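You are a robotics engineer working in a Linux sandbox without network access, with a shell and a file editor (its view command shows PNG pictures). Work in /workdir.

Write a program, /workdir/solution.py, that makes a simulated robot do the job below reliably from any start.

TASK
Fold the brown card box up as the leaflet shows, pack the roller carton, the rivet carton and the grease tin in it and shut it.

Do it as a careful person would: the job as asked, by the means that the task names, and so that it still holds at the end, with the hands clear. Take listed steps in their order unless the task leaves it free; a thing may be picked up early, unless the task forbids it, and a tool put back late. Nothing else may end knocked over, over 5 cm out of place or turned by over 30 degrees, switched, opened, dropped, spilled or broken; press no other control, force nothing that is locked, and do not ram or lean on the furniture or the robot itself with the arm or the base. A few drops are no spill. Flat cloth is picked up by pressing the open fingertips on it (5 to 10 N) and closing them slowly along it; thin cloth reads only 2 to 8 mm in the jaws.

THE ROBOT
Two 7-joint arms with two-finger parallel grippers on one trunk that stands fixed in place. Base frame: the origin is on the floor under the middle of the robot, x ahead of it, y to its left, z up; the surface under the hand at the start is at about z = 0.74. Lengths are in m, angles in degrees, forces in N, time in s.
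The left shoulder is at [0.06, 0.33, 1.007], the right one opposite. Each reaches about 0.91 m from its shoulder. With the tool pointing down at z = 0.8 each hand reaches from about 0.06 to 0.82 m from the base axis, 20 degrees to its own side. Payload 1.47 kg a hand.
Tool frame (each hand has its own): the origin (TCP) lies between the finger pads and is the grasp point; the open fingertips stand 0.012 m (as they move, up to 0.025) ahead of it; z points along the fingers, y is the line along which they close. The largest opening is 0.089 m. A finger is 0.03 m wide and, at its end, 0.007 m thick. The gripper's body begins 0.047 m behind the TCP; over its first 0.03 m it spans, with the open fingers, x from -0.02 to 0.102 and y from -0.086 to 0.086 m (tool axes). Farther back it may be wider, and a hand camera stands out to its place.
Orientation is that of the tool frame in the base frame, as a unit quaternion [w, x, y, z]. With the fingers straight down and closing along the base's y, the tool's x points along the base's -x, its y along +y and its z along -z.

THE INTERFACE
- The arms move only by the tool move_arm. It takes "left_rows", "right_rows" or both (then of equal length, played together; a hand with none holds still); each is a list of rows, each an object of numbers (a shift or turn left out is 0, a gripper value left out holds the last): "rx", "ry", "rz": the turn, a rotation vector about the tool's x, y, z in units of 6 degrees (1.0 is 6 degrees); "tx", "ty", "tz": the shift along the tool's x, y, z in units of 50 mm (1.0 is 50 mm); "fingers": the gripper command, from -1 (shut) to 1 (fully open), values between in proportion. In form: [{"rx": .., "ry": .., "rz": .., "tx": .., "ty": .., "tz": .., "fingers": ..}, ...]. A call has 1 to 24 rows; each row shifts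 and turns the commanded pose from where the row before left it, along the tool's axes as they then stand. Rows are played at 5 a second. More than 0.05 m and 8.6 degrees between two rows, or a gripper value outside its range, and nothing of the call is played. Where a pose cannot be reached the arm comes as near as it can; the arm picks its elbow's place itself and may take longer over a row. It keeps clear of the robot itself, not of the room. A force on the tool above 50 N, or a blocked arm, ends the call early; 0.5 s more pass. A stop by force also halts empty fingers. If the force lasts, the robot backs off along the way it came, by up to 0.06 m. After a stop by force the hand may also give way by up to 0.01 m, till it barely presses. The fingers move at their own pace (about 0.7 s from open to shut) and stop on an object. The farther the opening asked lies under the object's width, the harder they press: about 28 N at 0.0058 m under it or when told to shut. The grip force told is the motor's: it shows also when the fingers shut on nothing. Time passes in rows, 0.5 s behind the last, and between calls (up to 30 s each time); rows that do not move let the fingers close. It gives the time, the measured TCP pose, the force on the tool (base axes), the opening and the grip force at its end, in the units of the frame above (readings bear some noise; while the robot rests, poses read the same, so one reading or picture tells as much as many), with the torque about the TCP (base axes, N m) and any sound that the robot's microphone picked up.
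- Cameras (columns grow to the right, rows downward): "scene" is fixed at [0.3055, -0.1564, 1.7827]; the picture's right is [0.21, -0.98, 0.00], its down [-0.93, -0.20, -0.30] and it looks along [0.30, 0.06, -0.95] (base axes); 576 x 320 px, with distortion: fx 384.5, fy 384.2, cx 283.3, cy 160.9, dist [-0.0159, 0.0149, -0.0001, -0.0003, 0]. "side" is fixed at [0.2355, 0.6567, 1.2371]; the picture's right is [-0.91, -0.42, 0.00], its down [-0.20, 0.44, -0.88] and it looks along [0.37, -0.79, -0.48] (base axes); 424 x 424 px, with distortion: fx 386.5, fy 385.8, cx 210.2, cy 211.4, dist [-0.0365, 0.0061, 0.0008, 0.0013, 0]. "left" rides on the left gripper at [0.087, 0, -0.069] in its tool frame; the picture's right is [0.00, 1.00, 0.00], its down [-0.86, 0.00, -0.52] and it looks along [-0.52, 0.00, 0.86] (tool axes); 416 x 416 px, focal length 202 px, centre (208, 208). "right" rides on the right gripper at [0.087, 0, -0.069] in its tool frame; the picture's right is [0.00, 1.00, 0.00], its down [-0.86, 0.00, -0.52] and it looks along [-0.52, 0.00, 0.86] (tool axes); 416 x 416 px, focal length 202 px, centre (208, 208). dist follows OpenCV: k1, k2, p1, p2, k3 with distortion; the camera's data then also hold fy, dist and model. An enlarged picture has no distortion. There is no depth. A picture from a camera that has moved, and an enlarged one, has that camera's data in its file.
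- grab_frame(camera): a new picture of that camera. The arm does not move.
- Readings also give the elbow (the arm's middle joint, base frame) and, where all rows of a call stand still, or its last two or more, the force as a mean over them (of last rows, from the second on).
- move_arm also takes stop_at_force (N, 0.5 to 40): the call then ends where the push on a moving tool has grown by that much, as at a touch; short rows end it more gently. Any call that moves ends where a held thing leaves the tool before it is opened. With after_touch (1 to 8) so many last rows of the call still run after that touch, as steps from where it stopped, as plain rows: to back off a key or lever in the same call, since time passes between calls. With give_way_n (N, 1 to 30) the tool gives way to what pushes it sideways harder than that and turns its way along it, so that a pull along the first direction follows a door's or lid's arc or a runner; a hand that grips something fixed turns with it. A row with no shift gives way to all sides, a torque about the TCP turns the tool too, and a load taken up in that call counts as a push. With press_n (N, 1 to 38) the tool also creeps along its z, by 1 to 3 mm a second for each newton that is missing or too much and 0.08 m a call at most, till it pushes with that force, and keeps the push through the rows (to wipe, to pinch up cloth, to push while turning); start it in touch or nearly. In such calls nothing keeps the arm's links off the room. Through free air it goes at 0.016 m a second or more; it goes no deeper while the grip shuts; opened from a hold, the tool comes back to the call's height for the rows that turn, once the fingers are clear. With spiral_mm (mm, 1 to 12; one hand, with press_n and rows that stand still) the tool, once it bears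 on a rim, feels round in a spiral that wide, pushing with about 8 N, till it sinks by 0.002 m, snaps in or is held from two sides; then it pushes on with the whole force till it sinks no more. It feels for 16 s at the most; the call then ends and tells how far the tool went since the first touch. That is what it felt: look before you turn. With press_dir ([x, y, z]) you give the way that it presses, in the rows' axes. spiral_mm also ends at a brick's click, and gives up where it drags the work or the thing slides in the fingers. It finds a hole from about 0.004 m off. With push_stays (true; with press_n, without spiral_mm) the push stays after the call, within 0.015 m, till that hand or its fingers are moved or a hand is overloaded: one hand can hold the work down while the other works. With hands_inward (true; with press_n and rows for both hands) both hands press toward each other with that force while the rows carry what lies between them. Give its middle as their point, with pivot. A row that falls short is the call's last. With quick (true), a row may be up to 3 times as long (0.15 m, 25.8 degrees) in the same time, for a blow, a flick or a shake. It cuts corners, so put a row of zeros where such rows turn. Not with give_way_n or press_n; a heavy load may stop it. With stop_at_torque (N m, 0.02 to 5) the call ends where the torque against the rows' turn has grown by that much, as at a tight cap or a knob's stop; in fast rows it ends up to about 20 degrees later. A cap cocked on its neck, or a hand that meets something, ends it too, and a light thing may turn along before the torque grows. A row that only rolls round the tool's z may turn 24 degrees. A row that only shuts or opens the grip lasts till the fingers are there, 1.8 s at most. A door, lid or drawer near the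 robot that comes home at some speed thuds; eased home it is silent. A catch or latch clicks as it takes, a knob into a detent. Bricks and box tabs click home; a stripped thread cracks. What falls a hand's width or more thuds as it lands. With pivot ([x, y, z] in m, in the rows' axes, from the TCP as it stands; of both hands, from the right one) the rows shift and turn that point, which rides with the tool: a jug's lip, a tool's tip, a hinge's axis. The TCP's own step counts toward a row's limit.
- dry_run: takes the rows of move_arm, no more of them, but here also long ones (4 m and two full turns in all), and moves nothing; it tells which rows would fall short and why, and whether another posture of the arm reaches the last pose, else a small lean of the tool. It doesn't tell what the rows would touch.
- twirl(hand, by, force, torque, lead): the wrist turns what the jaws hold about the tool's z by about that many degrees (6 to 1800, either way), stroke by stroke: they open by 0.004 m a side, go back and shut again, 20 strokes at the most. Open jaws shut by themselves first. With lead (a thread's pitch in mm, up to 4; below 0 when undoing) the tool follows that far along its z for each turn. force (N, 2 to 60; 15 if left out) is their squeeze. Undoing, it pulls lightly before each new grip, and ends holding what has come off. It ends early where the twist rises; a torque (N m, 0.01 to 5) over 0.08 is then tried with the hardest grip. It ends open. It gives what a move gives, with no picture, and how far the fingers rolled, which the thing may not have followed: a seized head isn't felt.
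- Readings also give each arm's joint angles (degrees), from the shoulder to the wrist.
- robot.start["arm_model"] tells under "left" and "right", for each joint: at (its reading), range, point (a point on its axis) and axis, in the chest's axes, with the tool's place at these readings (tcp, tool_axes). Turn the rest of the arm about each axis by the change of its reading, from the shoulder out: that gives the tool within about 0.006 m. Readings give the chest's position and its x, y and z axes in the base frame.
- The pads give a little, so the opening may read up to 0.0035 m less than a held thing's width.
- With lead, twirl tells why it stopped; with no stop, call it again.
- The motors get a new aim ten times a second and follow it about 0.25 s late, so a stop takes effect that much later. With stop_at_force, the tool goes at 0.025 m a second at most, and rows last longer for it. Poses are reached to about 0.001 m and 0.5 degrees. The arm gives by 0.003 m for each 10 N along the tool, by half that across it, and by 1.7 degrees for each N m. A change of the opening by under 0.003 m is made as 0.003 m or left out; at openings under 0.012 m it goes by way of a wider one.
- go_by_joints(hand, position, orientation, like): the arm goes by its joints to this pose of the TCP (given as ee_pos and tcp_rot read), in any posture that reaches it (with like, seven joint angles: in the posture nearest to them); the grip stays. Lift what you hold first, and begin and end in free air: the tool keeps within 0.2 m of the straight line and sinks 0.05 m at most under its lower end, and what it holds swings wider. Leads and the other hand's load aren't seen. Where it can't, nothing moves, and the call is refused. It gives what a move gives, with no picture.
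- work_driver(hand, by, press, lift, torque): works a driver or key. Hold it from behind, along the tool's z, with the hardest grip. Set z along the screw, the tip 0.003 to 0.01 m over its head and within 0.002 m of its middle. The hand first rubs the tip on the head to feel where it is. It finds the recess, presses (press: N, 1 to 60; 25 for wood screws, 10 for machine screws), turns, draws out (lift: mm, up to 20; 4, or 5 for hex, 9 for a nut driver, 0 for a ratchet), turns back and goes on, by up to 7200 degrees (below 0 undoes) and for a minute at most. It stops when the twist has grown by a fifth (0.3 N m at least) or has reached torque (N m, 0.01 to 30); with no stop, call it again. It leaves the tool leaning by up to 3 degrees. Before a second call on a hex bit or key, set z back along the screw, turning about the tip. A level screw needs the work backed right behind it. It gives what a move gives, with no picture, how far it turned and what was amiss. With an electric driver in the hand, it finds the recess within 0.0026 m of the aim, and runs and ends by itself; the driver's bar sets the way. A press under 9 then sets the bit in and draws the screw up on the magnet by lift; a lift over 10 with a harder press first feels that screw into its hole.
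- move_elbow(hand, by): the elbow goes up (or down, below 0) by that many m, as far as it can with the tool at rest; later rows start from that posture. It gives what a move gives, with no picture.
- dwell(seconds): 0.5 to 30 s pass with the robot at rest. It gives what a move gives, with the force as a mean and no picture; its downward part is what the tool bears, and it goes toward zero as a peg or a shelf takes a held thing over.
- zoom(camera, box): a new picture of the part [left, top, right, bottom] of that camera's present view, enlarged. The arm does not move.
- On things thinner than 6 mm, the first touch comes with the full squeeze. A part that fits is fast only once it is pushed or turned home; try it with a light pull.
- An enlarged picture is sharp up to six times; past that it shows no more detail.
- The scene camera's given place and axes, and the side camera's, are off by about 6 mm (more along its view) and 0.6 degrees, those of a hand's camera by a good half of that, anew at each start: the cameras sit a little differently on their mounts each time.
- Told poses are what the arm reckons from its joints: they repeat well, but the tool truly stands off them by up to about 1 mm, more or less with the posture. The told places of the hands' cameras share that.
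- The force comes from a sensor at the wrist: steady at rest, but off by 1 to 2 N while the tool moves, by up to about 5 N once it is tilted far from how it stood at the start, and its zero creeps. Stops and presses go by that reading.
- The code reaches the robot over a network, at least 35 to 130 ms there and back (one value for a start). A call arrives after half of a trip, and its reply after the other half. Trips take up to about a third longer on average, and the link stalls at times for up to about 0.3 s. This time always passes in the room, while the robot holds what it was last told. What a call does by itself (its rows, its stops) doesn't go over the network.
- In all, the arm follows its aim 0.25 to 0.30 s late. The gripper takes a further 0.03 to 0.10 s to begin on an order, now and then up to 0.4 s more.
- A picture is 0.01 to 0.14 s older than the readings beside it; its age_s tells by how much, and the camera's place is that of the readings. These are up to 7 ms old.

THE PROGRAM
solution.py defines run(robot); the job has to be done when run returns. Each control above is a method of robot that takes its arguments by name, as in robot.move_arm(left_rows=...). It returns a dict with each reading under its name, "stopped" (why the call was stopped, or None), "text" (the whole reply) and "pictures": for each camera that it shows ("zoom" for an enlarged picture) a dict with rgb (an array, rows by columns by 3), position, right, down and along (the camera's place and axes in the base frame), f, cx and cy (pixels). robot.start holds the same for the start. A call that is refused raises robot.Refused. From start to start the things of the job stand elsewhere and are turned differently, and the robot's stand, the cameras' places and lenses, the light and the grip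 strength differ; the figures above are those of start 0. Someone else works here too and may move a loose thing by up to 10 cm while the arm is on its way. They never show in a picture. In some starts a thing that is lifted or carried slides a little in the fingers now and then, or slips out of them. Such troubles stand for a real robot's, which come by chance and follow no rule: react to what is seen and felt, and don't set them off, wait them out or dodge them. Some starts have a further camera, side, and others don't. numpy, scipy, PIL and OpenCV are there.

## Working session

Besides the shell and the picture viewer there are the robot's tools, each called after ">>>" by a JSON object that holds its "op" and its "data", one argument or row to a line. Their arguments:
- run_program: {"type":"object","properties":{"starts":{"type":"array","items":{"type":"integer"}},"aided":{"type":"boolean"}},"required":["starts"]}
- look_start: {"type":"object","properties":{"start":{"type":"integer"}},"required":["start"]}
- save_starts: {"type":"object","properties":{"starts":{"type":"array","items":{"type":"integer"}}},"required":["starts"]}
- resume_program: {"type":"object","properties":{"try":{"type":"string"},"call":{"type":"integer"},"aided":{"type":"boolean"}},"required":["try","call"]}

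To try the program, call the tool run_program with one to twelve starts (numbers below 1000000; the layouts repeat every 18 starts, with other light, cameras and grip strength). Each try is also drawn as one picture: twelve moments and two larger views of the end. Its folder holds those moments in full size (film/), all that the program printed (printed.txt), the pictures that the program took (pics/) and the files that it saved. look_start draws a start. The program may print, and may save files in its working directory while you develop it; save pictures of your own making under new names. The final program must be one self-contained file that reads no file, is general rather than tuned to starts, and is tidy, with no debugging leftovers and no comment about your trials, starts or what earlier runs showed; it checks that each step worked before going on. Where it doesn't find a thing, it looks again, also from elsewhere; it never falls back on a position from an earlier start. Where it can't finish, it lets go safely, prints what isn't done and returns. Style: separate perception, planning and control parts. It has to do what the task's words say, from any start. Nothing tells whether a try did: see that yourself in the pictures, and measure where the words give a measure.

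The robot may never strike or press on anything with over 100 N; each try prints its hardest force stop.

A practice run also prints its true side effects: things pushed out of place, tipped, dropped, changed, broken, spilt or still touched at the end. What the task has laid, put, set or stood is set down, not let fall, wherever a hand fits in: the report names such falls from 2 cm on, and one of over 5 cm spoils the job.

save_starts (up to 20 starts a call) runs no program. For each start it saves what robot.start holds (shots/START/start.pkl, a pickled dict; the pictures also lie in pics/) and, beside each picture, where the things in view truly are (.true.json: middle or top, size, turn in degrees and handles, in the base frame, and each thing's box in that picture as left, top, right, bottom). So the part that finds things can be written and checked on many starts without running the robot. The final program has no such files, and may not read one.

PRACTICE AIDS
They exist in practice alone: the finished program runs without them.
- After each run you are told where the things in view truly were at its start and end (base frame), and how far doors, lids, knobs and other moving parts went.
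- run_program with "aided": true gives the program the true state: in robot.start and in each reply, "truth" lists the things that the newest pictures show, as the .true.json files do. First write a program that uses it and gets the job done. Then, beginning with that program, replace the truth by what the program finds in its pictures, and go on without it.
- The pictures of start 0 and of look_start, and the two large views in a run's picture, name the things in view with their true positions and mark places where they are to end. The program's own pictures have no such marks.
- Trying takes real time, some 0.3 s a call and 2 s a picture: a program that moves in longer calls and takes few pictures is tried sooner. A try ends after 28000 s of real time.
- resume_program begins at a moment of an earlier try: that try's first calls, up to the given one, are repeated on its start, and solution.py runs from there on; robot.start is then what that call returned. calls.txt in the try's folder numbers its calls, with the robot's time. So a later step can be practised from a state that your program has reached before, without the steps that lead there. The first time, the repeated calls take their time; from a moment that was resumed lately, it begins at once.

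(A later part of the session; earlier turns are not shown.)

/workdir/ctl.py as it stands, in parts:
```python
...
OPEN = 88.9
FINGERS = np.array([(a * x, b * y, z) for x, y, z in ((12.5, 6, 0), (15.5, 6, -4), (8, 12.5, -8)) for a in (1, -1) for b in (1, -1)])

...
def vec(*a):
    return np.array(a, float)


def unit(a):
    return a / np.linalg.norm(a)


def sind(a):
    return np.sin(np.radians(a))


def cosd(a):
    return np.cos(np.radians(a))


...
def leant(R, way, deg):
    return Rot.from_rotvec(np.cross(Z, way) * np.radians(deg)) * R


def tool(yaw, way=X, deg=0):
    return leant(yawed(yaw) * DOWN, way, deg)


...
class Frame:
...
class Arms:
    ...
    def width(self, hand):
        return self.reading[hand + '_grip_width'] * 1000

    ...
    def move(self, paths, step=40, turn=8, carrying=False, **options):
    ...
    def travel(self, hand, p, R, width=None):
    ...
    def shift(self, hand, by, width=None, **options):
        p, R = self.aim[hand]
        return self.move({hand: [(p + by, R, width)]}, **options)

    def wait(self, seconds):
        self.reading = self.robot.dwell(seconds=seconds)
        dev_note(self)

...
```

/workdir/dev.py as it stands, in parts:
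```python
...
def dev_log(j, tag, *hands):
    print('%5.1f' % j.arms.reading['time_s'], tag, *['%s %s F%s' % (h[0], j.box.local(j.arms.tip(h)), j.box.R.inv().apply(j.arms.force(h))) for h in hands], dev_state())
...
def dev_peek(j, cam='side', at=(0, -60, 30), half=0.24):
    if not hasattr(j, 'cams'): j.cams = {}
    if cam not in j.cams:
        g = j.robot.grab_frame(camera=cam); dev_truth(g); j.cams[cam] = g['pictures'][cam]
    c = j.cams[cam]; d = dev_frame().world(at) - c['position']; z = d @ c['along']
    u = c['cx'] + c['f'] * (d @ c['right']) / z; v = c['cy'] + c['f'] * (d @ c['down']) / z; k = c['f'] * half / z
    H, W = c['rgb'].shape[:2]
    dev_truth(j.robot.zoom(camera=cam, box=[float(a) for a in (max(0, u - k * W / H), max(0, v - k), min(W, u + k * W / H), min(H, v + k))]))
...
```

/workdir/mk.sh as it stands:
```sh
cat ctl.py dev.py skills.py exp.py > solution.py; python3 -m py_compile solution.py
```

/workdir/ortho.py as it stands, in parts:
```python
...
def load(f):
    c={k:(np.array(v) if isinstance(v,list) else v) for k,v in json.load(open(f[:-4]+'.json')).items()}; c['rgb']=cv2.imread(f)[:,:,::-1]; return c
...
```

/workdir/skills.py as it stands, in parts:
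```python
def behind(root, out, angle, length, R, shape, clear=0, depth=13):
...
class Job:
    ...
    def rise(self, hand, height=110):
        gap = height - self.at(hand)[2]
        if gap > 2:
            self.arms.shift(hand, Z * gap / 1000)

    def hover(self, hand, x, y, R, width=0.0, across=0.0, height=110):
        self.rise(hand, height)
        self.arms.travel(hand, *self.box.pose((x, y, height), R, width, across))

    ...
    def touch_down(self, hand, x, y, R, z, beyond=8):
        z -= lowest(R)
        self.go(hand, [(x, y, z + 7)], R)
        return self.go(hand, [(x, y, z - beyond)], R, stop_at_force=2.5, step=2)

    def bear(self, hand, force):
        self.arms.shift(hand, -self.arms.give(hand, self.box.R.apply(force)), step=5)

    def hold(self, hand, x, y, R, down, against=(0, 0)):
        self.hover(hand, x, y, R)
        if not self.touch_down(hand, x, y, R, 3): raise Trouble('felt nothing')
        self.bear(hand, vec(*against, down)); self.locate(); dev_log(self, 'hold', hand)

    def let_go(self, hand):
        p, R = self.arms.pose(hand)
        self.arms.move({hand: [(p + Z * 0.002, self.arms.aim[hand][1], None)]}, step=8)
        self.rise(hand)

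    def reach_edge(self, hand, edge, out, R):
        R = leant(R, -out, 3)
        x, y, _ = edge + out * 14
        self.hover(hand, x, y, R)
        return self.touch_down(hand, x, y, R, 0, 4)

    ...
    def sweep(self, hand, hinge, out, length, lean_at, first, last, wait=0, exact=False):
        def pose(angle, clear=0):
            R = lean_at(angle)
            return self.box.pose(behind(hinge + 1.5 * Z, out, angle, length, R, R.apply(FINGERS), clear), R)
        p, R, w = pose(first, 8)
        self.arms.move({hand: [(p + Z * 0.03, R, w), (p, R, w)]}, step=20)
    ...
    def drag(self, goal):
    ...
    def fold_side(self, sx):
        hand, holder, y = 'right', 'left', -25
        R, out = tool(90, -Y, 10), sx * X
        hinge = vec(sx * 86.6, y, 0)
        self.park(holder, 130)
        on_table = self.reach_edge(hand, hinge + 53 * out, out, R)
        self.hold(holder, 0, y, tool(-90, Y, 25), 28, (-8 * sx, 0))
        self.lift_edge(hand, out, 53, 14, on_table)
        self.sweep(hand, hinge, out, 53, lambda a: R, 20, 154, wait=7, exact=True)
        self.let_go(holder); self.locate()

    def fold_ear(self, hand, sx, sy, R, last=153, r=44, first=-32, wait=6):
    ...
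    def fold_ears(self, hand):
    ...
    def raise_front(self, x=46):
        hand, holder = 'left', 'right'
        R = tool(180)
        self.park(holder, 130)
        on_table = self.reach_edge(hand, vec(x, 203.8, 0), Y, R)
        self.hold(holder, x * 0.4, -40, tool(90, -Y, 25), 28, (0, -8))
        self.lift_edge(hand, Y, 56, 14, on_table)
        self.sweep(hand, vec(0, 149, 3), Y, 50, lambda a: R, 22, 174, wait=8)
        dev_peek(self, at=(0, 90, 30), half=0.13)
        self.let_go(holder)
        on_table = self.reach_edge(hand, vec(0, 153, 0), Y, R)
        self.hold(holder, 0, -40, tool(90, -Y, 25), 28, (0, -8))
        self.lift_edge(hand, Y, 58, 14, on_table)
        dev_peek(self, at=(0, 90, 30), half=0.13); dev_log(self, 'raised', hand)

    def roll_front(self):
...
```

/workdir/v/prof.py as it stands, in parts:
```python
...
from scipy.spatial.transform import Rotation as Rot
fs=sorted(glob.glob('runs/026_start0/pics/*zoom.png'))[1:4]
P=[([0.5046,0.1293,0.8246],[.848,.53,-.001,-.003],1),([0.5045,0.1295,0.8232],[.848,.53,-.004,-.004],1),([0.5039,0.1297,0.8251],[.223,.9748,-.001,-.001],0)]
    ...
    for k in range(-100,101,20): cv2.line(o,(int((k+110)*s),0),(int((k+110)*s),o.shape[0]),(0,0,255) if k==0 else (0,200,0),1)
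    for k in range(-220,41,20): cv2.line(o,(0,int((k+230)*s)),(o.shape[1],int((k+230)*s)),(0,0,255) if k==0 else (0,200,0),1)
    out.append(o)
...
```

```bash
cd /workdir; sed -n 12,30p runs/029_start0/joints.txt | cut -c1-200; sed -n 22,34p runs/029_start0/calls.txt; ls runs/029_start0/film
```

```text
  30.1 l [ 32.  16.   5. 112.  15.  44. 116.] p[487. -33. 894.] r [  6.  -2.  -2. 136.   7.  46.  91.] p[ 481. -281.  874.] [0.1041, -0.3269, 1.301]
  31.3 l [ 25.  12.   2. 114.  18.  49. 105.] p[519.  51. 914.] r [  6.  -2.  -2. 136.   7.  46.  91.] p[ 480. -281.  874.] [0.1041, -0.3269, 1.301]
  33.3 l [ 25.  12.   2. 114.  17.  49. 105.] p[519.  51. 914.] r [ 15.  36.   4.  84.   8.  55. 103.] p[ 671. -108.  874.] [0.2671, -0.273, 1.213]
  34.7 l [ 25.  12.   2. 114.  17.  49. 105.] p[519.  51. 914.] r [ 15.  44.   4.  88.   9.  42. 101.] p[ 671. -108.  773.] [0.2928, -0.2639, 1.1798]
  36.5 l [ 25.  12.   2. 114.  17.  49. 105.] p[519.  51. 914.] r [ 15.  45.   3.  88.   9.  42. 101.] p[ 671. -108.  767.] [0.2949, -0.263, 1.1769]
  37.7 l [ 30.  27.   9. 104.  27.  38. 108.] p[519. -94. 872.] r [ 15.  45.   4.  88.   9.  42. 101.] p[ 671. -108.  767.] [0.295, -0.2642, 1.1771]
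  38.9 l [ 29.  37.  11. 105.  30.  27. 102.] p[519. -94. 778.] r [ 15.  45.   3.  88.   9.  42. 101.] p[ 671. -109.  767.] [0.295, -0.2642, 1.1771]
  40.6 l [ 29.  38.  11. 105.  31.  26. 101.] p[520. -93. 771.] r [ 15.  45.   3.  88.   9.  42. 101.] p[ 671. -109.  767.] [0.295, -0.2642, 1.1771]
  42.2 l [ 28.  38.  12. 105.  32.  25.  99.] p[519. -93. 771.] r [ 15.  45.   3.  88.   9.  42. 101.] p[ 671. -108.  767.] [0.295, -0.2642, 1.1771]
  43.3 l [ 28.  38.  12. 105.  32.  25.  99.] p[520. -93. 771.] r [ 15.  45.   3.  88.   9.  41. 101.] p[ 670. -108.  766.] [0.2939, -0.2639, 1.178]
  44.5 l [ 28.  38.  12. 105.  32.  25.  99.] p[520. -93. 771.] r [ 15.  44.   4.  90.  10.  40. 101.] p[ 664. -109.  766.] [0.291, -0.2641, 1.1831]
  46.0 l [ 28.  38.  12. 105.  32.  25.  99.] p[520. -93. 771.] r [ 15.  43.   4.  92.  10.  38. 100.] p[ 662. -109.  767.] [0.2879, -0.264, 1.187]
  49.8 l [ 28.  38.  12. 105.  32.  25.  99.] p[520. -93. 771.] r [ 15.  40.   3.  93.  10.  40. 101.] p[ 659. -109.  784.] [0.281, -0.2659, 1.1961]
  53.7 l [ 28.  38.  12. 105.  32.  25.  99.] p[520. -93. 771.] r [ 16.  36.   3.  97.  10.  40. 101.] p[ 646. -109.  802.] [0.2671, -0.2681, 1.2119]
  56.7 l [ 28.  38.  12. 105.  32.  25.  99.] p[520. -93. 771.] r [ 16.  33.   3. 100.  10.  40. 102.] p[ 634. -109.  812.] [0.2559, -0.27, 1.2229]
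  58.4 l [ 28.  38.  12. 105.  32.  25.  99.] p[520. -93. 771.] r [ 16.  40.   3.  90.  10.  45. 101.] p[ 662. -109.  805.] [0.2779, -0.2669, 1.1991]
  59.6 l [ 28.  38.  12. 105.  32.  25.  99.] p[520. -93. 771.] r [ 15.  48.   3.  81.  10.  49. 100.] p[ 678. -107.  772.] [0.3031, -0.2621, 1.164]
  64.9 l [ 28.  37.  12. 106.  32.  24.  99.] p[520. -93. 771.] r [ 17.  30.   4. 109.  12.  39. 101.] p[ 580. -108.  788.] [0.243, -0.271, 1.2348]
  67.5 l [ 28.  37.  12. 106.  32.  24.  99.] p[520. -93. 771.] r [ 17.  30.   4. 109.  12.  39. 101.] p[ 580. -108.  788.] [0.2432, -0.271, 1.234]
22 42.2 s move_arm
23 43.3 s move_arm
24 44.5 s move_arm
25 46.0 s move_arm
26 49.8 s move_arm
27 53.7 s move_arm
28 56.7 s move_arm
29 58.4 s move_arm
30 59.6 s move_arm
31 64.9 s move_arm
32 67.5 s dwell
33 68.3 s move_arm
34 70.9 s dwell
00_0s.png
01_21s.png
02_37s.png
03_65s.png
04_89s.png
05_106s.png
06_134s.png
07_162s.png
08_198s.png
09_252s.png
10_296s.png
11_338s.png
```

```bash
cd /workdir; cat > exp.py <<'E'
def run(robot):
    j=Job(robot)
    hand='right'; R, out = tool(90, -Y, 10), X; hinge = vec(86.6, -25, 0)
    def pose(angle, clear=0):
        return j.box.pose(behind(hinge + 1.5 * Z, out, angle, 53, R, R.apply(FINGERS), clear), R)
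    dev_log(j, 'start', hand, 'left'); dev_peek(j, at=(100,-25,40), half=0.1)
    for part in ((28,35),(42,49),(56,63),(70,77,84),(91,98,105),(112,119,126),(133,140,147)):
        j.arms.move({hand: [pose(a) for a in part]}, step=8); dev_log(j, 'sw%d' % part[-1], hand, 'left')
        if part[-1] in (49, 147): dev_peek(j, at=(100,-25,40), half=0.1); dev_peek(j, 'scene', at=(0,-25,150), half=0.2)
E
sh mk.sh
```

```text
(no output)
```

>>> {"op": "resume_program", "data": {
  "try": "029_start0",
  "call": 30,
  "aided": true
}}

```text
start 0: the program ran to its end; ended at 69 s after 15 calls; force stops 0; side effects: kitbox is still touched; kitbox left side is still touched; picture: runs/030_start0/film.png
truly, at the start (base frame, m): brown card box middle [0.591, -0.059, 0.741], turned -176.0 degrees; roller carton middle [0.48, 0.193, 0.75], turned 129.0 degrees; brown card box inside top [0.591, -0.061, 0.743], turned -176.0 degrees; rivet carton middle [0.772, 0.164, 0.748], turned 171.0 degrees; grease tin middle [0.692, -0.465, 0.748], turned -8.0 degrees; brown card box right back ear middle [0.487, -0.185, 0.741], turned to 0.0 degrees (shut 90.0, open 0.0); brown card box right front ear middle [0.469, 0.05, 0.741], turned to -0.0 degrees (shut 90.0, open 0.0); brown card box inner wall middle [0.577, 0.118, 0.741], turned to -0.0 degrees (shut 90.0, open 0.0); brown card box right side middle [0.478, -0.068, 0.741], turned to 0.0 degrees (shut 90.0, open 0.0); brown card box wall top middle [0.58, 0.089, 0.741], turned to -0.0 degrees (shut 90.0, open 0.0); brown card box front wall middle [0.582, 0.059, 0.741], turned to -0.0 degrees (shut 90.0, open 0.0); brown card box right lid wing middle [0.506, -0.301, 0.741], turned to 0.0 degrees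 (shut 90.0, open 0.0); brown card box back wall middle [0.599, -0.177, 0.741], turned to -0.0 degrees (shut 90.0, open 0.0); brown card box lid middle [0.608, -0.29, 0.741], turned to 0.0 degrees (shut 90.0, open 0.0); brown card box left front ear middle [0.695, 0.066, 0.741], turned to -0.0 degrees (shut 90.0, open 0.0); brown card box left back ear middle [0.712, -0.168, 0.741], turned to 0.0 degrees (shut 90.0, open 0.0)
truly, at the end (base frame, m): brown card box middle [0.52, -0.079, 0.741], turned -180.0 degrees; roller carton middle [0.48, 0.193, 0.75], turned 129.0 degrees; brown card box inside top [0.52, -0.081, 0.743], turned -180.0 degrees; rivet carton middle [0.772, 0.164, 0.748], turned 171.0 degrees; grease tin middle [0.692, -0.465, 0.748], turned -8.0 degrees; brown card box left side middle [0.587, -0.079, 0.76], turned to 135.4 degrees (shut 90.0, open 0.0); brown card box left back ear middle [0.588, -0.197, 0.761], turned to -1.8 degrees (shut 90.0, open 0.0); brown card box back wall middle [0.52, -0.198, 0.741], turned to 0.1 degrees (shut 90.0, open 0.0); brown card box right side middle [0.407, -0.08, 0.742], turned to 0.2 degrees (shut 90.0, open 0.0); brown card box front wall middle [0.52, 0.039, 0.742], turned to 0.0 degrees (shut 90.0, open 0.0); brown card box left front ear middle [0.588, 0.038, 0.761], turned to -1.8 degrees (shut 90.0, open 0.0); brown card box right back ear middle [0.407, -0.197, 0.742], turned to 0.1 degrees (shut 90.0, open 0.0); brown card box wall top middle [0.519, 0.069, 0.742], turned to -0.0 degrees (shut 90.0, open 0.0); brown card box right front ear middle [0.406, 0.038, 0.742], turned to 0.0 degrees (shut 90.0, open 0.0); brown card box inner wall middle [0.519, 0.098, 0.742], turned to -0.0 degrees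 (shut 90.0, open 0.0); brown card box left lid wing middle [0.623, -0.314, 0.742], turned to 0.3 degrees (shut 90.0, open 0.0)
truly, parts that move: brown card box right back ear turns from 90 (shut) to 0 (open) degrees: 0 at the start, 0 to 0.1 on the way, 0.1 at the end; brown card box right front ear turns from 90 (shut) to 0 (open) degrees: -0 at the start, -0 to -0 on the way, 0 at the end; brown card box inner wall turns from 90 (shut) to 0 (open) degrees: -0 at the start, -0 to -0 on the way, -0 at the end; brown card box right side turns from 90 (shut) to 0 (open) degrees: 0 at the start, 0 to 0.2 on the way, 0.2 at the end; brown card box wall top turns from 90 (shut) to 0 (open) degrees: -0 at the start, -0 to -0 on the way, -0 at the end; brown card box front wall turns from 90 (shut) to 0 (open) degrees: -0 at the start, -0 to -0 on the way, 0 at the end; brown card box right lid wing turns from 90 (shut) to 0 (open) degrees: 0 at the start, 0 to 0.1 on the way, 0.1 at the end; brown card box back wall turns from 90 (shut) to 0 (open) degrees: -0 at the start, -0 to 0.2 on the way, 0.1 at the end
 59.6 start r [157.7 -24.1   7.9] F[-0.4  0.9  0. ] l [ -0.3 -24.4   9. ] F[-8.7 -0.3 28.9] box 520 -79 1 y0 t0 far28
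 61.2 sw35 r [144.7 -24.9  20.4] F[ 2.4  1.3 -0.1] l [ -0.2 -24.4   9. ] F[-9.   0.  28.7] box 520 -79 1 y0 t0 far32
 62.2 sw49 r [136.5 -25.9  30.3] F[3.  0.4 0.3] l [ -0.2 -24.4   9. ] F[-8.6 -0.3 28.1] box 520 -79 1 y0 t0 far34
 63.6 sw63 r [127.7 -26.1  40. ] F[5.2 1.2 1.3] l [ -0.2 -24.4   9. ] F[-8.6 -0.3 27.9] box 520 -79 1 y0 t0 far49
 64.8 sw84 r [109.2 -26.1  45.8] F[4.4 0.1 2.7] l [ -0.2 -24.4   9. ] F[-8.6 -0.3 28.3] box 520 -79 1 y0 t0 far74
 66.3 sw105 r [ 97.1 -25.6  46.5] F[ 3.8 -1.5 14.5] l [ -0.1 -24.3   9. ] F[-8.1 -0.6 27.5] box 520 -79 1 y0 t0 far88
 67.5 sw126 r [ 83.9 -25.7  45.5] F[-0.4 -3.5 22.9] l [ -0.1 -24.3   9. ] F[-8.  -0.7 27.7] box 520 -79 1 y0 t0 far102
 69.0 sw147 r [ 63.3 -24.9  31.7] F[4.  0.8 5. ] l [ -0.  -24.3   9. ] F[-8.5 -0.3 28.1] box 520 -79 1 y0 t0 far135
```

```bash
cd /workdir
cat > exp.py <<'E'
def run(robot):
    import json
    j=Job(robot)
    c=robot.grab_frame(camera='side')['pictures']['side']
    mid=vec(0.47,0.17,0.99); ray=unit(mid-c['position']); z=unit(-Z-ray*(ray@-Z)); out=[]
    for x,w in ((ray,0),(ray,88.9),(np.cross(z,ray),0)):
        R=Rot.from_matrix(np.array([x,np.cross(z,x),z]).T)
        j.arms.travel('left', mid+z*0.1, R, w); j.arms.wait(1)
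        p,R=j.arms.pose('left'); out.append([p.tolist(),R.as_quat().tolist()])
        d=mid-c['position']; u=c['cx']+c['f']*(d@c['right'])/(d@c['along']); v=c['cy']+c['f']*(d@c['down'])/(d@c['along'])
        robot.zoom(camera='side', box=[float(a) for a in (max(0,u-125),max(0,v-125),u+125,v+125)])
    json.dump(out,open('poses.json','w'))
E
sh mk.sh
```

```text
(no output)
```

>>> {"op": "run_program", "data": {
  "starts": [0],
  "aided": true
}}

```text
start 0: the program ran to its end; ended at 17 s after 15 calls; force stops 0; side effects: none; picture: runs/031_start0/film.png
truly, at the start (base frame, m): brown card box middle [0.591, -0.059, 0.741], turned -176.0 degrees; roller carton middle [0.48, 0.193, 0.75], turned 129.0 degrees; brown card box inside top [0.591, -0.061, 0.743], turned -176.0 degrees; rivet carton middle [0.772, 0.164, 0.748], turned 171.0 degrees; grease tin middle [0.692, -0.465, 0.748], turned -8.0 degrees; brown card box right back ear middle [0.487, -0.185, 0.741], turned to 0.0 degrees (shut 90.0, open 0.0); brown card box right front ear middle [0.469, 0.05, 0.741], turned to -0.0 degrees (shut 90.0, open 0.0); brown card box inner wall middle [0.577, 0.118, 0.741], turned to -0.0 degrees (shut 90.0, open 0.0); brown card box right side middle [0.478, -0.068, 0.741], turned to 0.0 degrees (shut 90.0, open 0.0); brown card box wall top middle [0.58, 0.089, 0.741], turned to -0.0 degrees (shut 90.0, open 0.0); brown card box front wall middle [0.582, 0.059, 0.741], turned to -0.0 degrees (shut 90.0, open 0.0); brown card box right lid wing middle [0.506, -0.301, 0.741], turned to 0.0 degrees (shut 90.0, open 0.0); brown card box back wall middle [0.599, -0.177, 0.741], turned to -0.0 degrees (shut 90.0, open 0.0); brown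 card box lid middle [0.608, -0.29, 0.741], turned to 0.0 degrees (shut 90.0, open 0.0); brown card box left front ear middle [0.695, 0.066, 0.741], turned to -0.0 degrees (shut 90.0, open 0.0); brown card box left back ear middle [0.712, -0.168, 0.741], turned to 0.0 degrees (shut 90.0, open 0.0)
truly, at the end (base frame, m): brown card box middle [0.591, -0.059, 0.741], turned -176.0 degrees; roller carton middle [0.48, 0.193, 0.75], turned 129.0 degrees; brown card box inside top [0.591, -0.061, 0.743], turned -176.0 degrees; rivet carton middle [0.772, 0.164, 0.748], turned 171.0 degrees; grease tin middle [0.692, -0.465, 0.748], turned -8.0 degrees; brown card box inner wall middle [0.577, 0.118, 0.741], turned to -0.0 degrees (shut 90.0, open 0.0); brown card box right front ear middle [0.469, 0.05, 0.741], turned to -0.0 degrees (shut 90.0, open 0.0); brown card box wall top middle [0.58, 0.089, 0.741], turned to -0.0 degrees (shut 90.0, open 0.0); brown card box front wall middle [0.582, 0.059, 0.741], turned to -0.0 degrees (shut 90.0, open 0.0); brown card box right back ear middle [0.487, -0.185, 0.741], turned to 0.0 degrees (shut 90.0, open 0.0); brown card box right side middle [0.478, -0.068, 0.741], turned to 0.0 degrees (shut 90.0, open 0.0); brown card box left front ear middle [0.695, 0.066, 0.741], turned to -0.0 degrees (shut 90.0, open 0.0); brown card box right lid wing middle [0.506, -0.301, 0.741], turned to 0.0 degrees (shut 90.0, open 0.0); brown card box back wall middle [0.599, -0.177, 0.741], turned to -0.0 degrees (shut 90.0, open 0.0); brown card box lid middle [0.608, -0.29, 0.741], turned to 0.0 degrees (shut 90.0, open 0.0); green tray middle [0.723, 0.467, 0.752], turned -90.0 degrees
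truly, parts that move: brown card box right back ear turns from 90 (shut) to 0 (open) degrees: 0 at the start, 0 to 0 on the way, 0 at the end; brown card box right front ear turns from 90 (shut) to 0 (open) degrees: -0 at the start, -0 to -0 on the way, -0 at the end; brown card box inner wall turns from 90 (shut) to 0 (open) degrees: -0 at the start, -0 to -0 on the way, -0 at the end; brown card box right side turns from 90 (shut) to 0 (open) degrees: 0 at the start, 0 to 0 on the way, 0 at the end; brown card box wall top turns from 90 (shut) to 0 (open) degrees: -0 at the start, -0 to -0 on the way, -0 at the end; brown card box front wall turns from 90 (shut) to 0 (open) degrees: -0 at the start, -0 to -0 on the way, -0 at the end; brown card box right lid wing turns from 90 (shut) to 0 (open) degrees: 0 at the start, 0 to 0 on the way, 0 at the end; brown card box back wall turns from 90 (shut) to 0 (open) degrees: -0 at the start, -0 to -0 on the way, -0 at the end
```

```bash
cd /workdir; python3 - <<'E'
s=open('v/prof.py').read()
s=s.replace("fs=sorted(glob.glob('runs/026_start0/pics/*zoom.png'))[1:4]","fs=sorted(glob.glob('runs/031_start0/pics/*zoom.png'))[1:4]")
a=s.index("P=["); b=s.index("out=[]")
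s=s[:a]+"P=[(p,q,ax) for (p,q),ax in zip(json.load(open('runs/031_start0/poses.json')),(1,1,0))]\n"+s[b:]
s=s.replace("-230,40","-270,40").replace("k+230","k+270").replace("range(-220","range(-260").replace("s=2.2","s=2.0")
open('v/prof.py','w').write(s)
E
python3 v/prof.py
```

```text
(no output)
```

View /workdir/v/m.png

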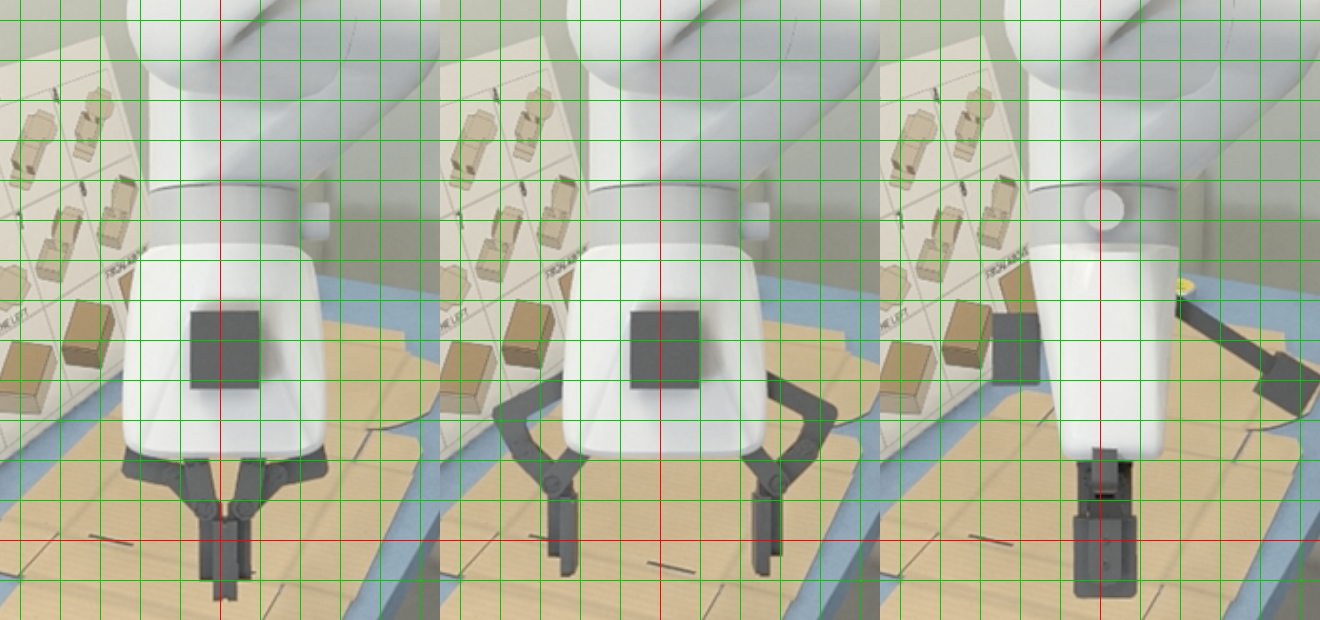

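```bash
cd /workdir
cat > v/clear.py <<'E'
import sys; sys.path.insert(0,'.')
exec(open('ctl.py').read()); exec(open('dev.py').read()); exec(open('skills.py').read())
from scipy.spatial import cKDTree
def cloud():
    P=[]
    for h in np.arange(0,300,4.):
        y=np.interp(h,[0,9,10,40,45,57,62,175,176,255,260],[6,6,12.5,12.5,17,27,51,48,37,37,47]); x=np.interp(h,[0,70,71,175,255,260],[15.5,14,25,37,37,47])
        for a in np.radians(np.arange(0,360,6)):
            e=1 if h>175 else 0.4
            P.append((x*np.sign(np.cos(a))*abs(np.cos(a))**e,y*np.sign(np.sin(a))*abs(np.sin(a))**e,-h))
    P+=[(x,y,-h) for x in range(78,112,6) for y in (-16,0,16) for h in range(88,126,6)]+[(x,0,-np.interp(x,[37,80],[145,112])) for x in range(37,80,5)]+[(0,y,-190) for y in (40,47,54)]
    return np.array(P)
C=cloud()
def gap(t1,R1,t2,R2):
    return cKDTree(R1.apply(C)+t1).query(R2.apply(C)+t2)[0].min()
if __name__=='__main__':
    for hx,hl,pl,po,dy in [(0,25,10,0,0),(0,25,10,15,0),(0,25,20,0,0),(-20,25,20,0,0),(-20,25,20,0,10),(-20,25,15,12,10),(-20,28,20,10,0),(-25,25,25,0,0)]:
        print(hx,hl,pl,po,dy,'%.0f'%gap(vec(hx,dy,9),tool(-90,Y,hl),vec(57,0,22),leant(tool(90,-Y,pl),X,po)), 'wing %.0f'%gap(vec(hx,dy,9),tool(-90,Y,hl),vec(48,0,13),leant(tool(90,-Y,pl),X,po)))
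    print('ears',gap(vec(0,-45,8),tool(90,-Y,22),vec(50,55,8),tool(180,Y,13)))
    print('strad',gap(vec(0,-40,8),tool(90,-Y,25),vec(0,72,20),tool(180)))
    for l in (20,30,40): print('lift',l,gap(vec(0,-40,8),tool(90,-Y,25),vec(0,120,55),tool(180,-Y,l)))
E
python3 v/clear.py
```

```text
0 25 10 0 0 1 wing 1
0 25 10 15 0 5 wing 1
0 25 20 0 0 13 wing 10
-20 25 20 0 0 15 wing 11
-20 25 20 0 10 24 wing 20
-20 25 15 12 10 24 wing 19
-20 28 20 10 0 24 wing 19
-25 25 25 0 0 22 wing 18
ears 69.9716859763326
strad 68.7194695850264
lift 20 90.91030316750103
lift 30 45.28706628138716
lift 40 5.9082631929716145
```

```bash
cd /workdir; python3 - <<'E'
s=open('ctl.py').read()
s=s.replace("(8, 12.5, -8)","(8, 12.5, -10)")
open('ctl.py','w').write(s)
s=open('skills.py').read()
s=s.replace("""            return self.box.pose(behind(hinge + 1.5 * Z, out, angle, length, R, R.apply(FINGERS), clear), R)
""","""            return self.box.pose(behind(hinge + 1.5 * Z, out, angle, length, R, R.apply(FINGERS), clear, np.interp(angle, [90, 135], [25, 14])), R)
""")
s=s.replace("""        self.hold(holder, 0, y, tool(-90, Y, 25), 28, (-8 * sx, 0))""","""        self.hold(holder, -12 * sx, y + 6, tool(-90, Y, 25), 28, (-8 * sx, 0))""")
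s=s.replace("self.sweep(hand, hinge, out, 53, lambda a: R, 20, 154,","self.sweep(hand, hinge, out, 53, lambda a: tool(90, -Y, np.interp(a, [60, 110], [10, 22])), 20, 154,")
a=s.index("        self.let_go(holder)\n        on_table = self.reach_edge(hand, vec(0, 153"); b=s.index("        dev_peek(self, at=(0, 90, 30), half=0.13); dev_log(self, 'raised'")
s=s[:a]+'''        def pose(wall, width, back=0):
            R = tool(180, -Y, 4 + 0.55 * wall)
            return self.box.pose(vec(0, 91.7 + 59.5 * cosd(wall), 1.5 + 59.5 * sind(wall)) + R.apply(-Z) * (22 + back), R, width)
        self.rise(hand, 95)
        self.arms.move({hand: [pose(0, 40, 70), pose(0, 40)]}, step=20)
        self.arms.move({hand: [pose(0, w) for w in (30, 20, 10, 0, 0, 0)]}); dev_log(self, 'grip w%.1f' % self.arms.width(hand), hand)
        for part in ((6, 12, 18, 24), (32, 40, 48)):
            self.arms.move({hand: [pose(a, 0) for a in part]}, step=4); dev_log(self, 'wall%d' % part[-1], hand)
        self.arms.wait(4)
        self.arms.move({hand: [pose(38, 0), pose(27, 0)] + [pose(27, w) for w in (15, 30, 40, 40)]}, step=6)
        self.arms.move({hand: [pose(27, 40, 50)]}, step=20)
'''+s[b:]
s=s.replace("self.hold(holder, x * 0.4, -40,","self.hold(holder, x * 0.3, -40,")
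open('skills.py','w').write(s)
E
cat > exp.py <<'E'
def run(robot):
    j=Job(robot)
    j.drag(Frame(0.51, -0.075, 0))
    j.fold_side(1); j.fold_side(-1)
    j.fold_ears('left'); j.fold_ears('right'); j.raise_front(); j.roll_front()
E
sh mk.sh
```

```text
(no output)
```

>>> {"op": "run_program", "data": {
  "starts": [0],
  "aided": true
}}

```text
start 0: the program ran to its end; ended at 358 s after 170 calls; force stops 0; side effects: kitbox is still touched; picture: runs/032_start0/film.png
truly, at the start (base frame, m): brown card box middle [0.591, -0.059, 0.741], turned -176.0 degrees; roller carton middle [0.48, 0.193, 0.75], turned 129.0 degrees; brown card box inside top [0.591, -0.061, 0.743], turned -176.0 degrees; rivet carton middle [0.772, 0.164, 0.748], turned 171.0 degrees; grease tin middle [0.692, -0.465, 0.748], turned -8.0 degrees; brown card box right back ear middle [0.487, -0.185, 0.741], turned to 0.0 degrees (shut 90.0, open 0.0); brown card box right front ear middle [0.469, 0.05, 0.741], turned to -0.0 degrees (shut 90.0, open 0.0); brown card box inner wall middle [0.577, 0.118, 0.741], turned to -0.0 degrees (shut 90.0, open 0.0); brown card box right side middle [0.478, -0.068, 0.741], turned to 0.0 degrees (shut 90.0, open 0.0); brown card box wall top middle [0.58, 0.089, 0.741], turned to -0.0 degrees (shut 90.0, open 0.0); brown card box front wall middle [0.582, 0.059, 0.741], turned to -0.0 degrees (shut 90.0, open 0.0); brown card box right lid wing middle [0.506, -0.301, 0.741], turned to 0.0 degrees (shut 90.0, open 0.0); brown card box back wall middle [0.599, -0.177, 0.741], turned to -0.0 degrees (shut 90.0, open 0.0); brown card box lid middle [0.608, -0.29, 0.741], turned to 0.0 degrees (shut 90.0, open 0.0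); brown card box left front ear middle [0.695, 0.066, 0.741], turned to -0.0 degrees (shut 90.0, open 0.0); brown card box left back ear middle [0.712, -0.168, 0.741], turned to 0.0 degrees (shut 90.0, open 0.0)
truly, at the end (base frame, m): brown card box middle [0.521, -0.078, 0.741], turned -179.0 degrees; roller carton middle [0.48, 0.193, 0.75], turned 129.0 degrees; brown card box inside top [0.521, -0.079, 0.743], turned -179.0 degrees; rivet carton middle [0.772, 0.164, 0.748], turned 171.0 degrees; grease tin middle [0.692, -0.465, 0.748], turned -8.0 degrees; brown card box left back ear middle [0.579, -0.165, 0.767], turned to 89.9 degrees (shut 90.0, open 0.0); brown card box back wall middle [0.523, -0.196, 0.742], turned to 0.4 degrees (shut 90.0, open 0.0); brown card box right back ear middle [0.466, -0.167, 0.767], turned to 88.6 degrees (shut 90.0, open 0.0); brown card box inner wall middle [0.519, 0.024, 0.796], turned to 93.2 degrees (shut 90.0, open 0.0); brown card box left side middle [0.607, -0.076, 0.768], turned to 90.9 degrees (shut 90.0, open 0.0); brown card box wall top middle [0.519, 0.048, 0.786], turned to 20.5 degrees (shut 90.0, open 0.0); brown card box right side middle [0.435, -0.079, 0.768], turned to 91.3 degrees (shut 90.0, open 0.0); brown card box front wall middle [0.519, 0.031, 0.762], turned to 51.6 degrees (shut 90.0, open 0.0); brown card box right front ear middle [0.463, 0.01, 0.767], turned to 89.4 degrees (shut 90.0, open 0.0); brown card box left front ear middle [0.576, 0.012, 0.768], turned to 88.9 degrees (shut 90.0, open 0.0); brown card box lid middle [0.525, -0.309, 0.742], turned to -0.4 degrees (shut 90.0, open 0.0)
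truly, parts that move: brown card box right back ear turns from 90 (shut) to 0 (open) degrees: 0 at the start, -49.6 to 151.4 on the way, 88.6 at the end; brown card box right front ear turns from 90 (shut) to 0 (open) degrees: -0 at the start, -49.7 to 152.7 on the way, 89.4 at the end; brown card box inner wall turns from 90 (shut) to 0 (open) degrees: -0 at the start, -0 to 154.8 on the way, 93.2 at the end; brown card box right side turns from 90 (shut) to 0 (open) degrees: 0 at the start, -0.9 to 152.2 on the way, 91.3 at the end; brown card box wall top turns from 90 (shut) to 0 (open) degrees: -0 at the start, -0.3 to 48.4 on the way, 20.5 at the end; brown card box front wall turns from 90 (shut) to 0 (open) degrees: -0 at the start, -0.1 to 90.6 on the way, 51.6 at the end; brown card box right lid wing turns from 90 (shut) to 0 (open) degrees: 0 at the start, 0 to 0.1 on the way, 0.1 at the end; brown card box back wall turns from 90 (shut) to 0 (open) degrees: -0 at the start, -0 to 0.4 on the way, 0.4 at the end
0 near91 far91 nfe90 ffe89 nbe89 fbe90
287.0  lift20 l [ 44.7 208.8  14.3] F[ 0.2 14.1  2.3] r [ 13.2 -40.5   7.9] F[-3.2 -5.2 27.9] box 521 -79 1 y1 t0 near91 far91 nfe90 ffe89 nbe89 fbe90 wt7 iw7
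291.0  lift40 l [ 44.9 198.7  34.9] F[-0.2 12.5  5.7] r [ 13.2 -40.6   7.9] F[-2.9 -5.4 27.7] box 521 -79 1 y1 t0 near91 far91 nfe90 ffe89 nbe89 fbe90 wt15 iw23
294.3  lift55 l [ 45.1 183.7  47.8] F[-1.7  9.6  9.2] r [ 13.2 -40.7   7.9] F[-2.7 -5.4 27.4] box 521 -79 1 y1 t0 near91 far91 nfe90 ffe89 nbe89 fbe90 wt11 iw49
295.9 lifted box 521 -79 1 y1 t0 near91 far91 nfe90 ffe89 nbe89 fbe90 iw20
303.9 swept l [ -0.  119.1  11.7] F[0.2 2.5 4.5] box 521 -79 1 y1 t0 near91 far91 nfe90 ffe89 nbe89 fbe90 wt13 iw155
312.5  held l [ -0.1 119.2  11.6] F[0.2 2.5 4.5] box 521 -79 1 y1 t0 near91 far91 nfe90 ffe89 nbe89 fbe90 wt13 iw155
315.3 rest box 521 -79 1 y1 t0 near91 far91 nfe90 ffe89 nbe89 fbe90 iw92
320.8 grip w3.2 l [  0.4 150.4  23.3] F[0.4 2.7 2.1] box 521 -78 1 y1 t0 near91 far91 nfe90 ffe89 nbe89 fbe90 iw94
323.1 wall24 l [ -0.1 141.2  44.8] F[ 0.3  3.  -1.4] box 521 -78 1 y1 t0 near91 far91 nfe90 ffe89 nbe89 fbe90 fw22 iw85
325.5 wall48 l [ -0.2 121.4  64.5] F[-0.8  4.2  1. ] box 521 -78 1 y1 t0 near91 far91 nfe90 ffe89 nbe89 fbe90 fw48 iw72
334.8 raised l [  0.2 121.2  96.8] F[0.1 0.3 0.5] box 521 -78 1 y1 t0 near91 far91 nfe90 ffe89 nbe89 fbe90 fw24 iw82
343.8 wall l [ 0.3 79.6 53.3] F[-0.8  2.  -1. ] box 521 -78 1 y1 t0 near91 far91 nfe90 ffe89 nbe89 fbe90 fw55 iw82
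345.6 wall l [ 0.6 56.5 62.6] F[-0.6  3.1 -1.2] box 521 -78 1 y1 t0 near91 far91 nfe90 ffe90 nbe89 fbe90 fw87 iw82
348.4 jaws28,42 w42.3 l [ 0.5 76.2 52.2] F[0.8 1.7 1. ] box 521 -78 1 y1 t0 near91 far91 nfe90 ffe90 nbe89 fbe90 fw88 wt2 iw90
349.9 jaws12,42 w42.8 l [ 0.1 74.  39.8] F[-0.7  1.3  1.7] box 521 -78 1 y1 t0 near91 far91 nfe90 ffe90 nbe89 fbe90 fw89 wt3 iw112
351.5 jaws0,38 w37.2 l [ 0.9 76.1 21.9] F[-0.5  2.5  2.3] box 521 -78 1 y1 t0 near91 far91 nfe90 ffe90 nbe89 fbe90 fw90 wt4 iw134
353.5 jaws0,14 w18.4 l [ 1.2 85.  20.2] F[ 0.7 -1.2  3.8] box 521 -78 1 y1 t0 near91 far91 nfe90 ffe90 nbe89 fbe90 fw91 wt29 iw134
354.9 jaws0,10 w14.5 l [ 1.5 86.9 20.2] F[ 2.  -2.2  2. ] box 521 -78 1 y1 t0 near91 far91 nfe90 ffe90 nbe89 fbe90 fw91 wt40 iw129
355.8 pinch w11.2 l [ 1.5 88.7 19.8] F[0.2 0.5 3.6] box 521 -78 1 y1 t0 near91 far91 nfe90 ffe90 nbe89 fbe90 fw91 wt48 iw127
358.1 front l [ -0.2  89.6 109.5] F[0.  0.5 0. ] box 521 -78 1 y1 t0 near91 far91 nfe89 ffe89 nbe89 fbe90 fw52 wt20 iw93
```

```bash
cd /workdir
tail -8 runs/032_start0/calls.txt; cat > exp.py <<'E'
def run(robot):
    j=Job(robot)
    j.arms.shift('left', 0*Z, 0); dev_log(j, 'w%.1f' % j.arms.width('left'), 'left')
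    j.let_go('right')
    R = leant(tool(90, -Y, 12), -X, 18)
    j.hover('right', -58, 87, R, height=100)
    j.touch_down('right', -58, 87, R, 62); dev_log(j, 'touch', 'right', 'left')
    dev_peek(j, at=(0, 70, 50), half=0.13)
    for f in (8, 8, 8, 8, 8):
        j.bear('right', f * Z); dev_log(j, 'bear w%.1f' % j.arms.width('left'), 'right', 'left')
    dev_peek(j, at=(0, 70, 50), half=0.13)
    j.let_go('right'); dev_log(j, 'off w%.1f' % j.arms.width('left'), 'left')
    j.arms.shift('left', 0 * Z, 30); j.rise('left'); dev_peek(j, at=(0, 70, 50), half=0.13); dev_log(j, 'front', 'left')
E
sh mk.sh
```

```text
163 353.5 s move_arm
164 353.6 s zoom
165 354.9 s move_arm
166 355.0 s zoom
167 355.8 s move_arm
168 356.9 s move_arm
169 358.1 s move_arm
170 358.2 s zoom
```

>>> {"op": "resume_program", "data": {
  "try": "032_start0",
  "call": 167,
  "aided": true
}}

```text
start 0: the program ran to its end; ended at 374 s after 22 calls; force stops 1, the hardest at 51 N; side effects: none; picture: runs/033_start0/film.png
truly, at the start (base frame, m): brown card box middle [0.591, -0.059, 0.741], turned -176.0 degrees; roller carton middle [0.48, 0.193, 0.75], turned 129.0 degrees; brown card box inside top [0.591, -0.061, 0.743], turned -176.0 degrees; rivet carton middle [0.772, 0.164, 0.748], turned 171.0 degrees; grease tin middle [0.692, -0.465, 0.748], turned -8.0 degrees; brown card box right back ear middle [0.487, -0.185, 0.741], turned to 0.0 degrees (shut 90.0, open 0.0); brown card box right front ear middle [0.469, 0.05, 0.741], turned to -0.0 degrees (shut 90.0, open 0.0); brown card box inner wall middle [0.577, 0.118, 0.741], turned to -0.0 degrees (shut 90.0, open 0.0); brown card box right side middle [0.478, -0.068, 0.741], turned to 0.0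 degrees (shut 90.0, open 0.0); brown card box wall top middle [0.58, 0.089, 0.741], turned to -0.0 degrees (shut 90.0, open 0.0); brown card box front wall middle [0.582, 0.059, 0.741], turned to -0.0 degrees (shut 90.0, open 0.0); brown card box right lid wing middle [0.506, -0.301, 0.741], turned to 0.0 degrees (shut 90.0, open 0.0); brown card box back wall middle [0.599, -0.177, 0.741], turned to -0.0 degrees (shut 90.0, open 0.0); brown card box lid middle [0.608, -0.29, 0.741], turned to 0.0 degrees (shut 90.0, open 0.0); brown card box left front ear middle [0.695, 0.066, 0.741], turned to -0.0 degrees (shut 90.0, open 0.0); brown card box left back ear middle [0.712, -0.168, 0.741], turned to 0.0 degrees (shut 90.0, open 0.0)
truly, at the end (base frame, m): brown card box middle [0.525, -0.042, 0.773], turned -178.0 degrees; roller carton middle [0.48, 0.193, 0.75], turned 129.0 degrees; brown card box inside top [0.525, -0.044, 0.775], turned -178.0 degrees; rivet carton middle [0.772, 0.164, 0.748], turned 171.0 degrees; grease tin middle [0.692, -0.465, 0.748], turned -8.0 degrees; brown card box wall top middle [0.521, 0.042, 0.843], turned to 35.0 degrees (shut 90.0, open 0.0); brown card box inner wall middle [0.522, 0.024, 0.825], turned to 104.1 degrees (shut 90.0, open 0.0); brown card box front wall middle [0.521, 0.046, 0.814], turned to 85.3 degrees (shut 90.0, open 0.0); brown card box left front ear middle [0.578, 0.043, 0.813], turned to 89.4 degrees (shut 90.0, open 0.0); brown card box right front ear middle [0.464, 0.039, 0.812], turned to 89.5 degrees (shut 90.0, open 0.0); brown card box right side middle [0.439, -0.05, 0.8], turned to 91.4 degrees (shut 90.0, open 0.0); brown card box left side middle [0.611, -0.043, 0.8], turned to 91.0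 degrees (shut 90.0, open 0.0); brown card box left back ear middle [0.585, -0.131, 0.786], turned to 89.5 degrees (shut 90.0, open 0.0); brown card box right back ear middle [0.472, -0.137, 0.785], turned to 88.1 degrees (shut 90.0, open 0.0); brown card box back wall middle [0.53, -0.159, 0.757], turned to 2.7 degrees (shut 90.0, open 0.0); brown card box lid middle [0.534, -0.272, 0.749], turned to 2.8 degrees (shut 90.0, open 0.0)
truly, parts that move: brown card box right back ear turns from 90 (shut) to 0 (open) degrees: 0 at the start, -49.6 to 151.4 on the way, 88.1 at the end; brown card box right front ear turns from 90 (shut) to 0 (open) degrees: -0 at the start, -49.7 to 152.7 on the way, 89.5 at the end; brown card box inner wall turns from 90 (shut) to 0 (open) degrees: -0 at the start, -0 to 154.8 on the way, 104.1 at the end; brown card box right side turns from 90 (shut) to 0 (open) degrees: 0 at the start, -0.9 to 152.2 on the way, 91.4 at the end; brown card box wall top turns from 90 (shut) to 0 (open) degrees: -0 at the start, -0.3 to 59.7 on the way, 35 at the end; brown card box front wall turns from 90 (shut) to 0 (open) degrees: -0 at the start, -0.1 to 90.6 on the way, 85.3 at the end; brown card box right lid wing turns from 90 (shut) to 0 (open) degrees: 0 at the start, 0 to 0.1 on the way, 0.1 at the end; brown card box back wall turns from 90 (shut) to 0 (open) degrees: -0 at the start, -1.3 to 2.7 on the way, 2.7 at the end
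356.9 w9.2 l [ 1.4 88.8 18.6] F[0.5 1.5 2.8] box 521 -78 1 y1 t0 near92 far91 nfe90 ffe90 nbe89 fbe90 fw91 wt56 iw123
REFUSED it found no way there; nothing moved
   >> 361.7 right hand out of reach, approached as far as the arm can: row 4 (row 4: the arm would meet the other arm; short by 0.004 m and 0.0 degrees)
   >> 362.5 right hand out of reach, approached as far as the arm can: row 1 (row 1: the arm would meet the other arm; short by 0.01 m and 1.0 degrees)
363.6 touch r [-63.7  86.4  83.5] F[-1.4 -1.7  0.4] l [ 4.4 93.4 17.7] F[0.7 1.9 2.8] box 524 -73 3 y1 t1 near92 far91 nfe90 ffe90 nbe88 fbe90 fw90 wt59 iw120
364.8 bear w9.2 r [-63.5  86.2  82. ] F[-0.3 -1.5  3.7] l [ 4.9 93.6 17.7] F[1.7 2.7 1. ] box 524 -73 3 y1 t1 near92 far91 nfe90 ffe90 nbe88 fbe90 fw90 wt59 iw120
365.9 bear w9.2 r [-63.5  85.9  81.6] F[ 0.1 -1.1  9.4] l [ 4.9 93.7 17.6] F[1.4 2.4 0.9] box 524 -73 2 y1 t1 near92 far91 nfe90 ffe90 nbe88 fbe90 fw90 wt59 iw120
366.9 bear w9.2 r [-63.7  85.9  80.9] F[-1.7 -1.5 16.5] l [ 4.9 93.6 17.5] F[1.4 2.4 0.5] box 524 -73 2 y1 t1 near92 far91 nfe90 ffe90 nbe88 fbe90 fw90 wt59 iw120
367.9 bear w9.2 r [-64.4  85.6  80. ] F[-1.8 -0.9 20.9] l [ 4.9 93.6 17.3] F[1.  2.7 0.3] box 524 -73 2 y1 t0 near92 far91 nfe90 ffe90 nbe88 fbe90 fw90 wt60 iw120
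369.0 bear w9.2 r [-65.3  85.7  79.3] F[-2.3 -1.  26.8] l [ 4.9 93.3 17.2] F[0.1 3.2 0.4] box 524 -73 2 y1 t0 near92 far91 nfe90 ffe90 nbe88 fbe90 fw90 wt60 iw120
   >> 371.4 right hand out of reach, approached as far as the arm can: row 1 (row 1: the arm would meet the other arm; short by 0.008 m and 0.0 degrees)
371.4 off w9.2 l [ 3.4 91.1 18.4] F[-0.3 -0.5  1.5] box 523 -76 3 y1 t1 near92 far91 nfe90 ffe90 nbe88 fbe90 fw90 wt60 iw120
   >> 373.9 stopped in row 3 (right hand): the force on the tool passed its limit at 51 N (the readings are from after the stop) (hand on the other arm); the commanded pose is now the measured one
373.9 front l [  4.7 111.8  76.9] F[1.  1.1 0.1] box 525 -42 34 y2 t9 near91 far91 nfe90 ffe89 nbe88 fbe90 fw85 wt35 iw104 bw3 lid3
```

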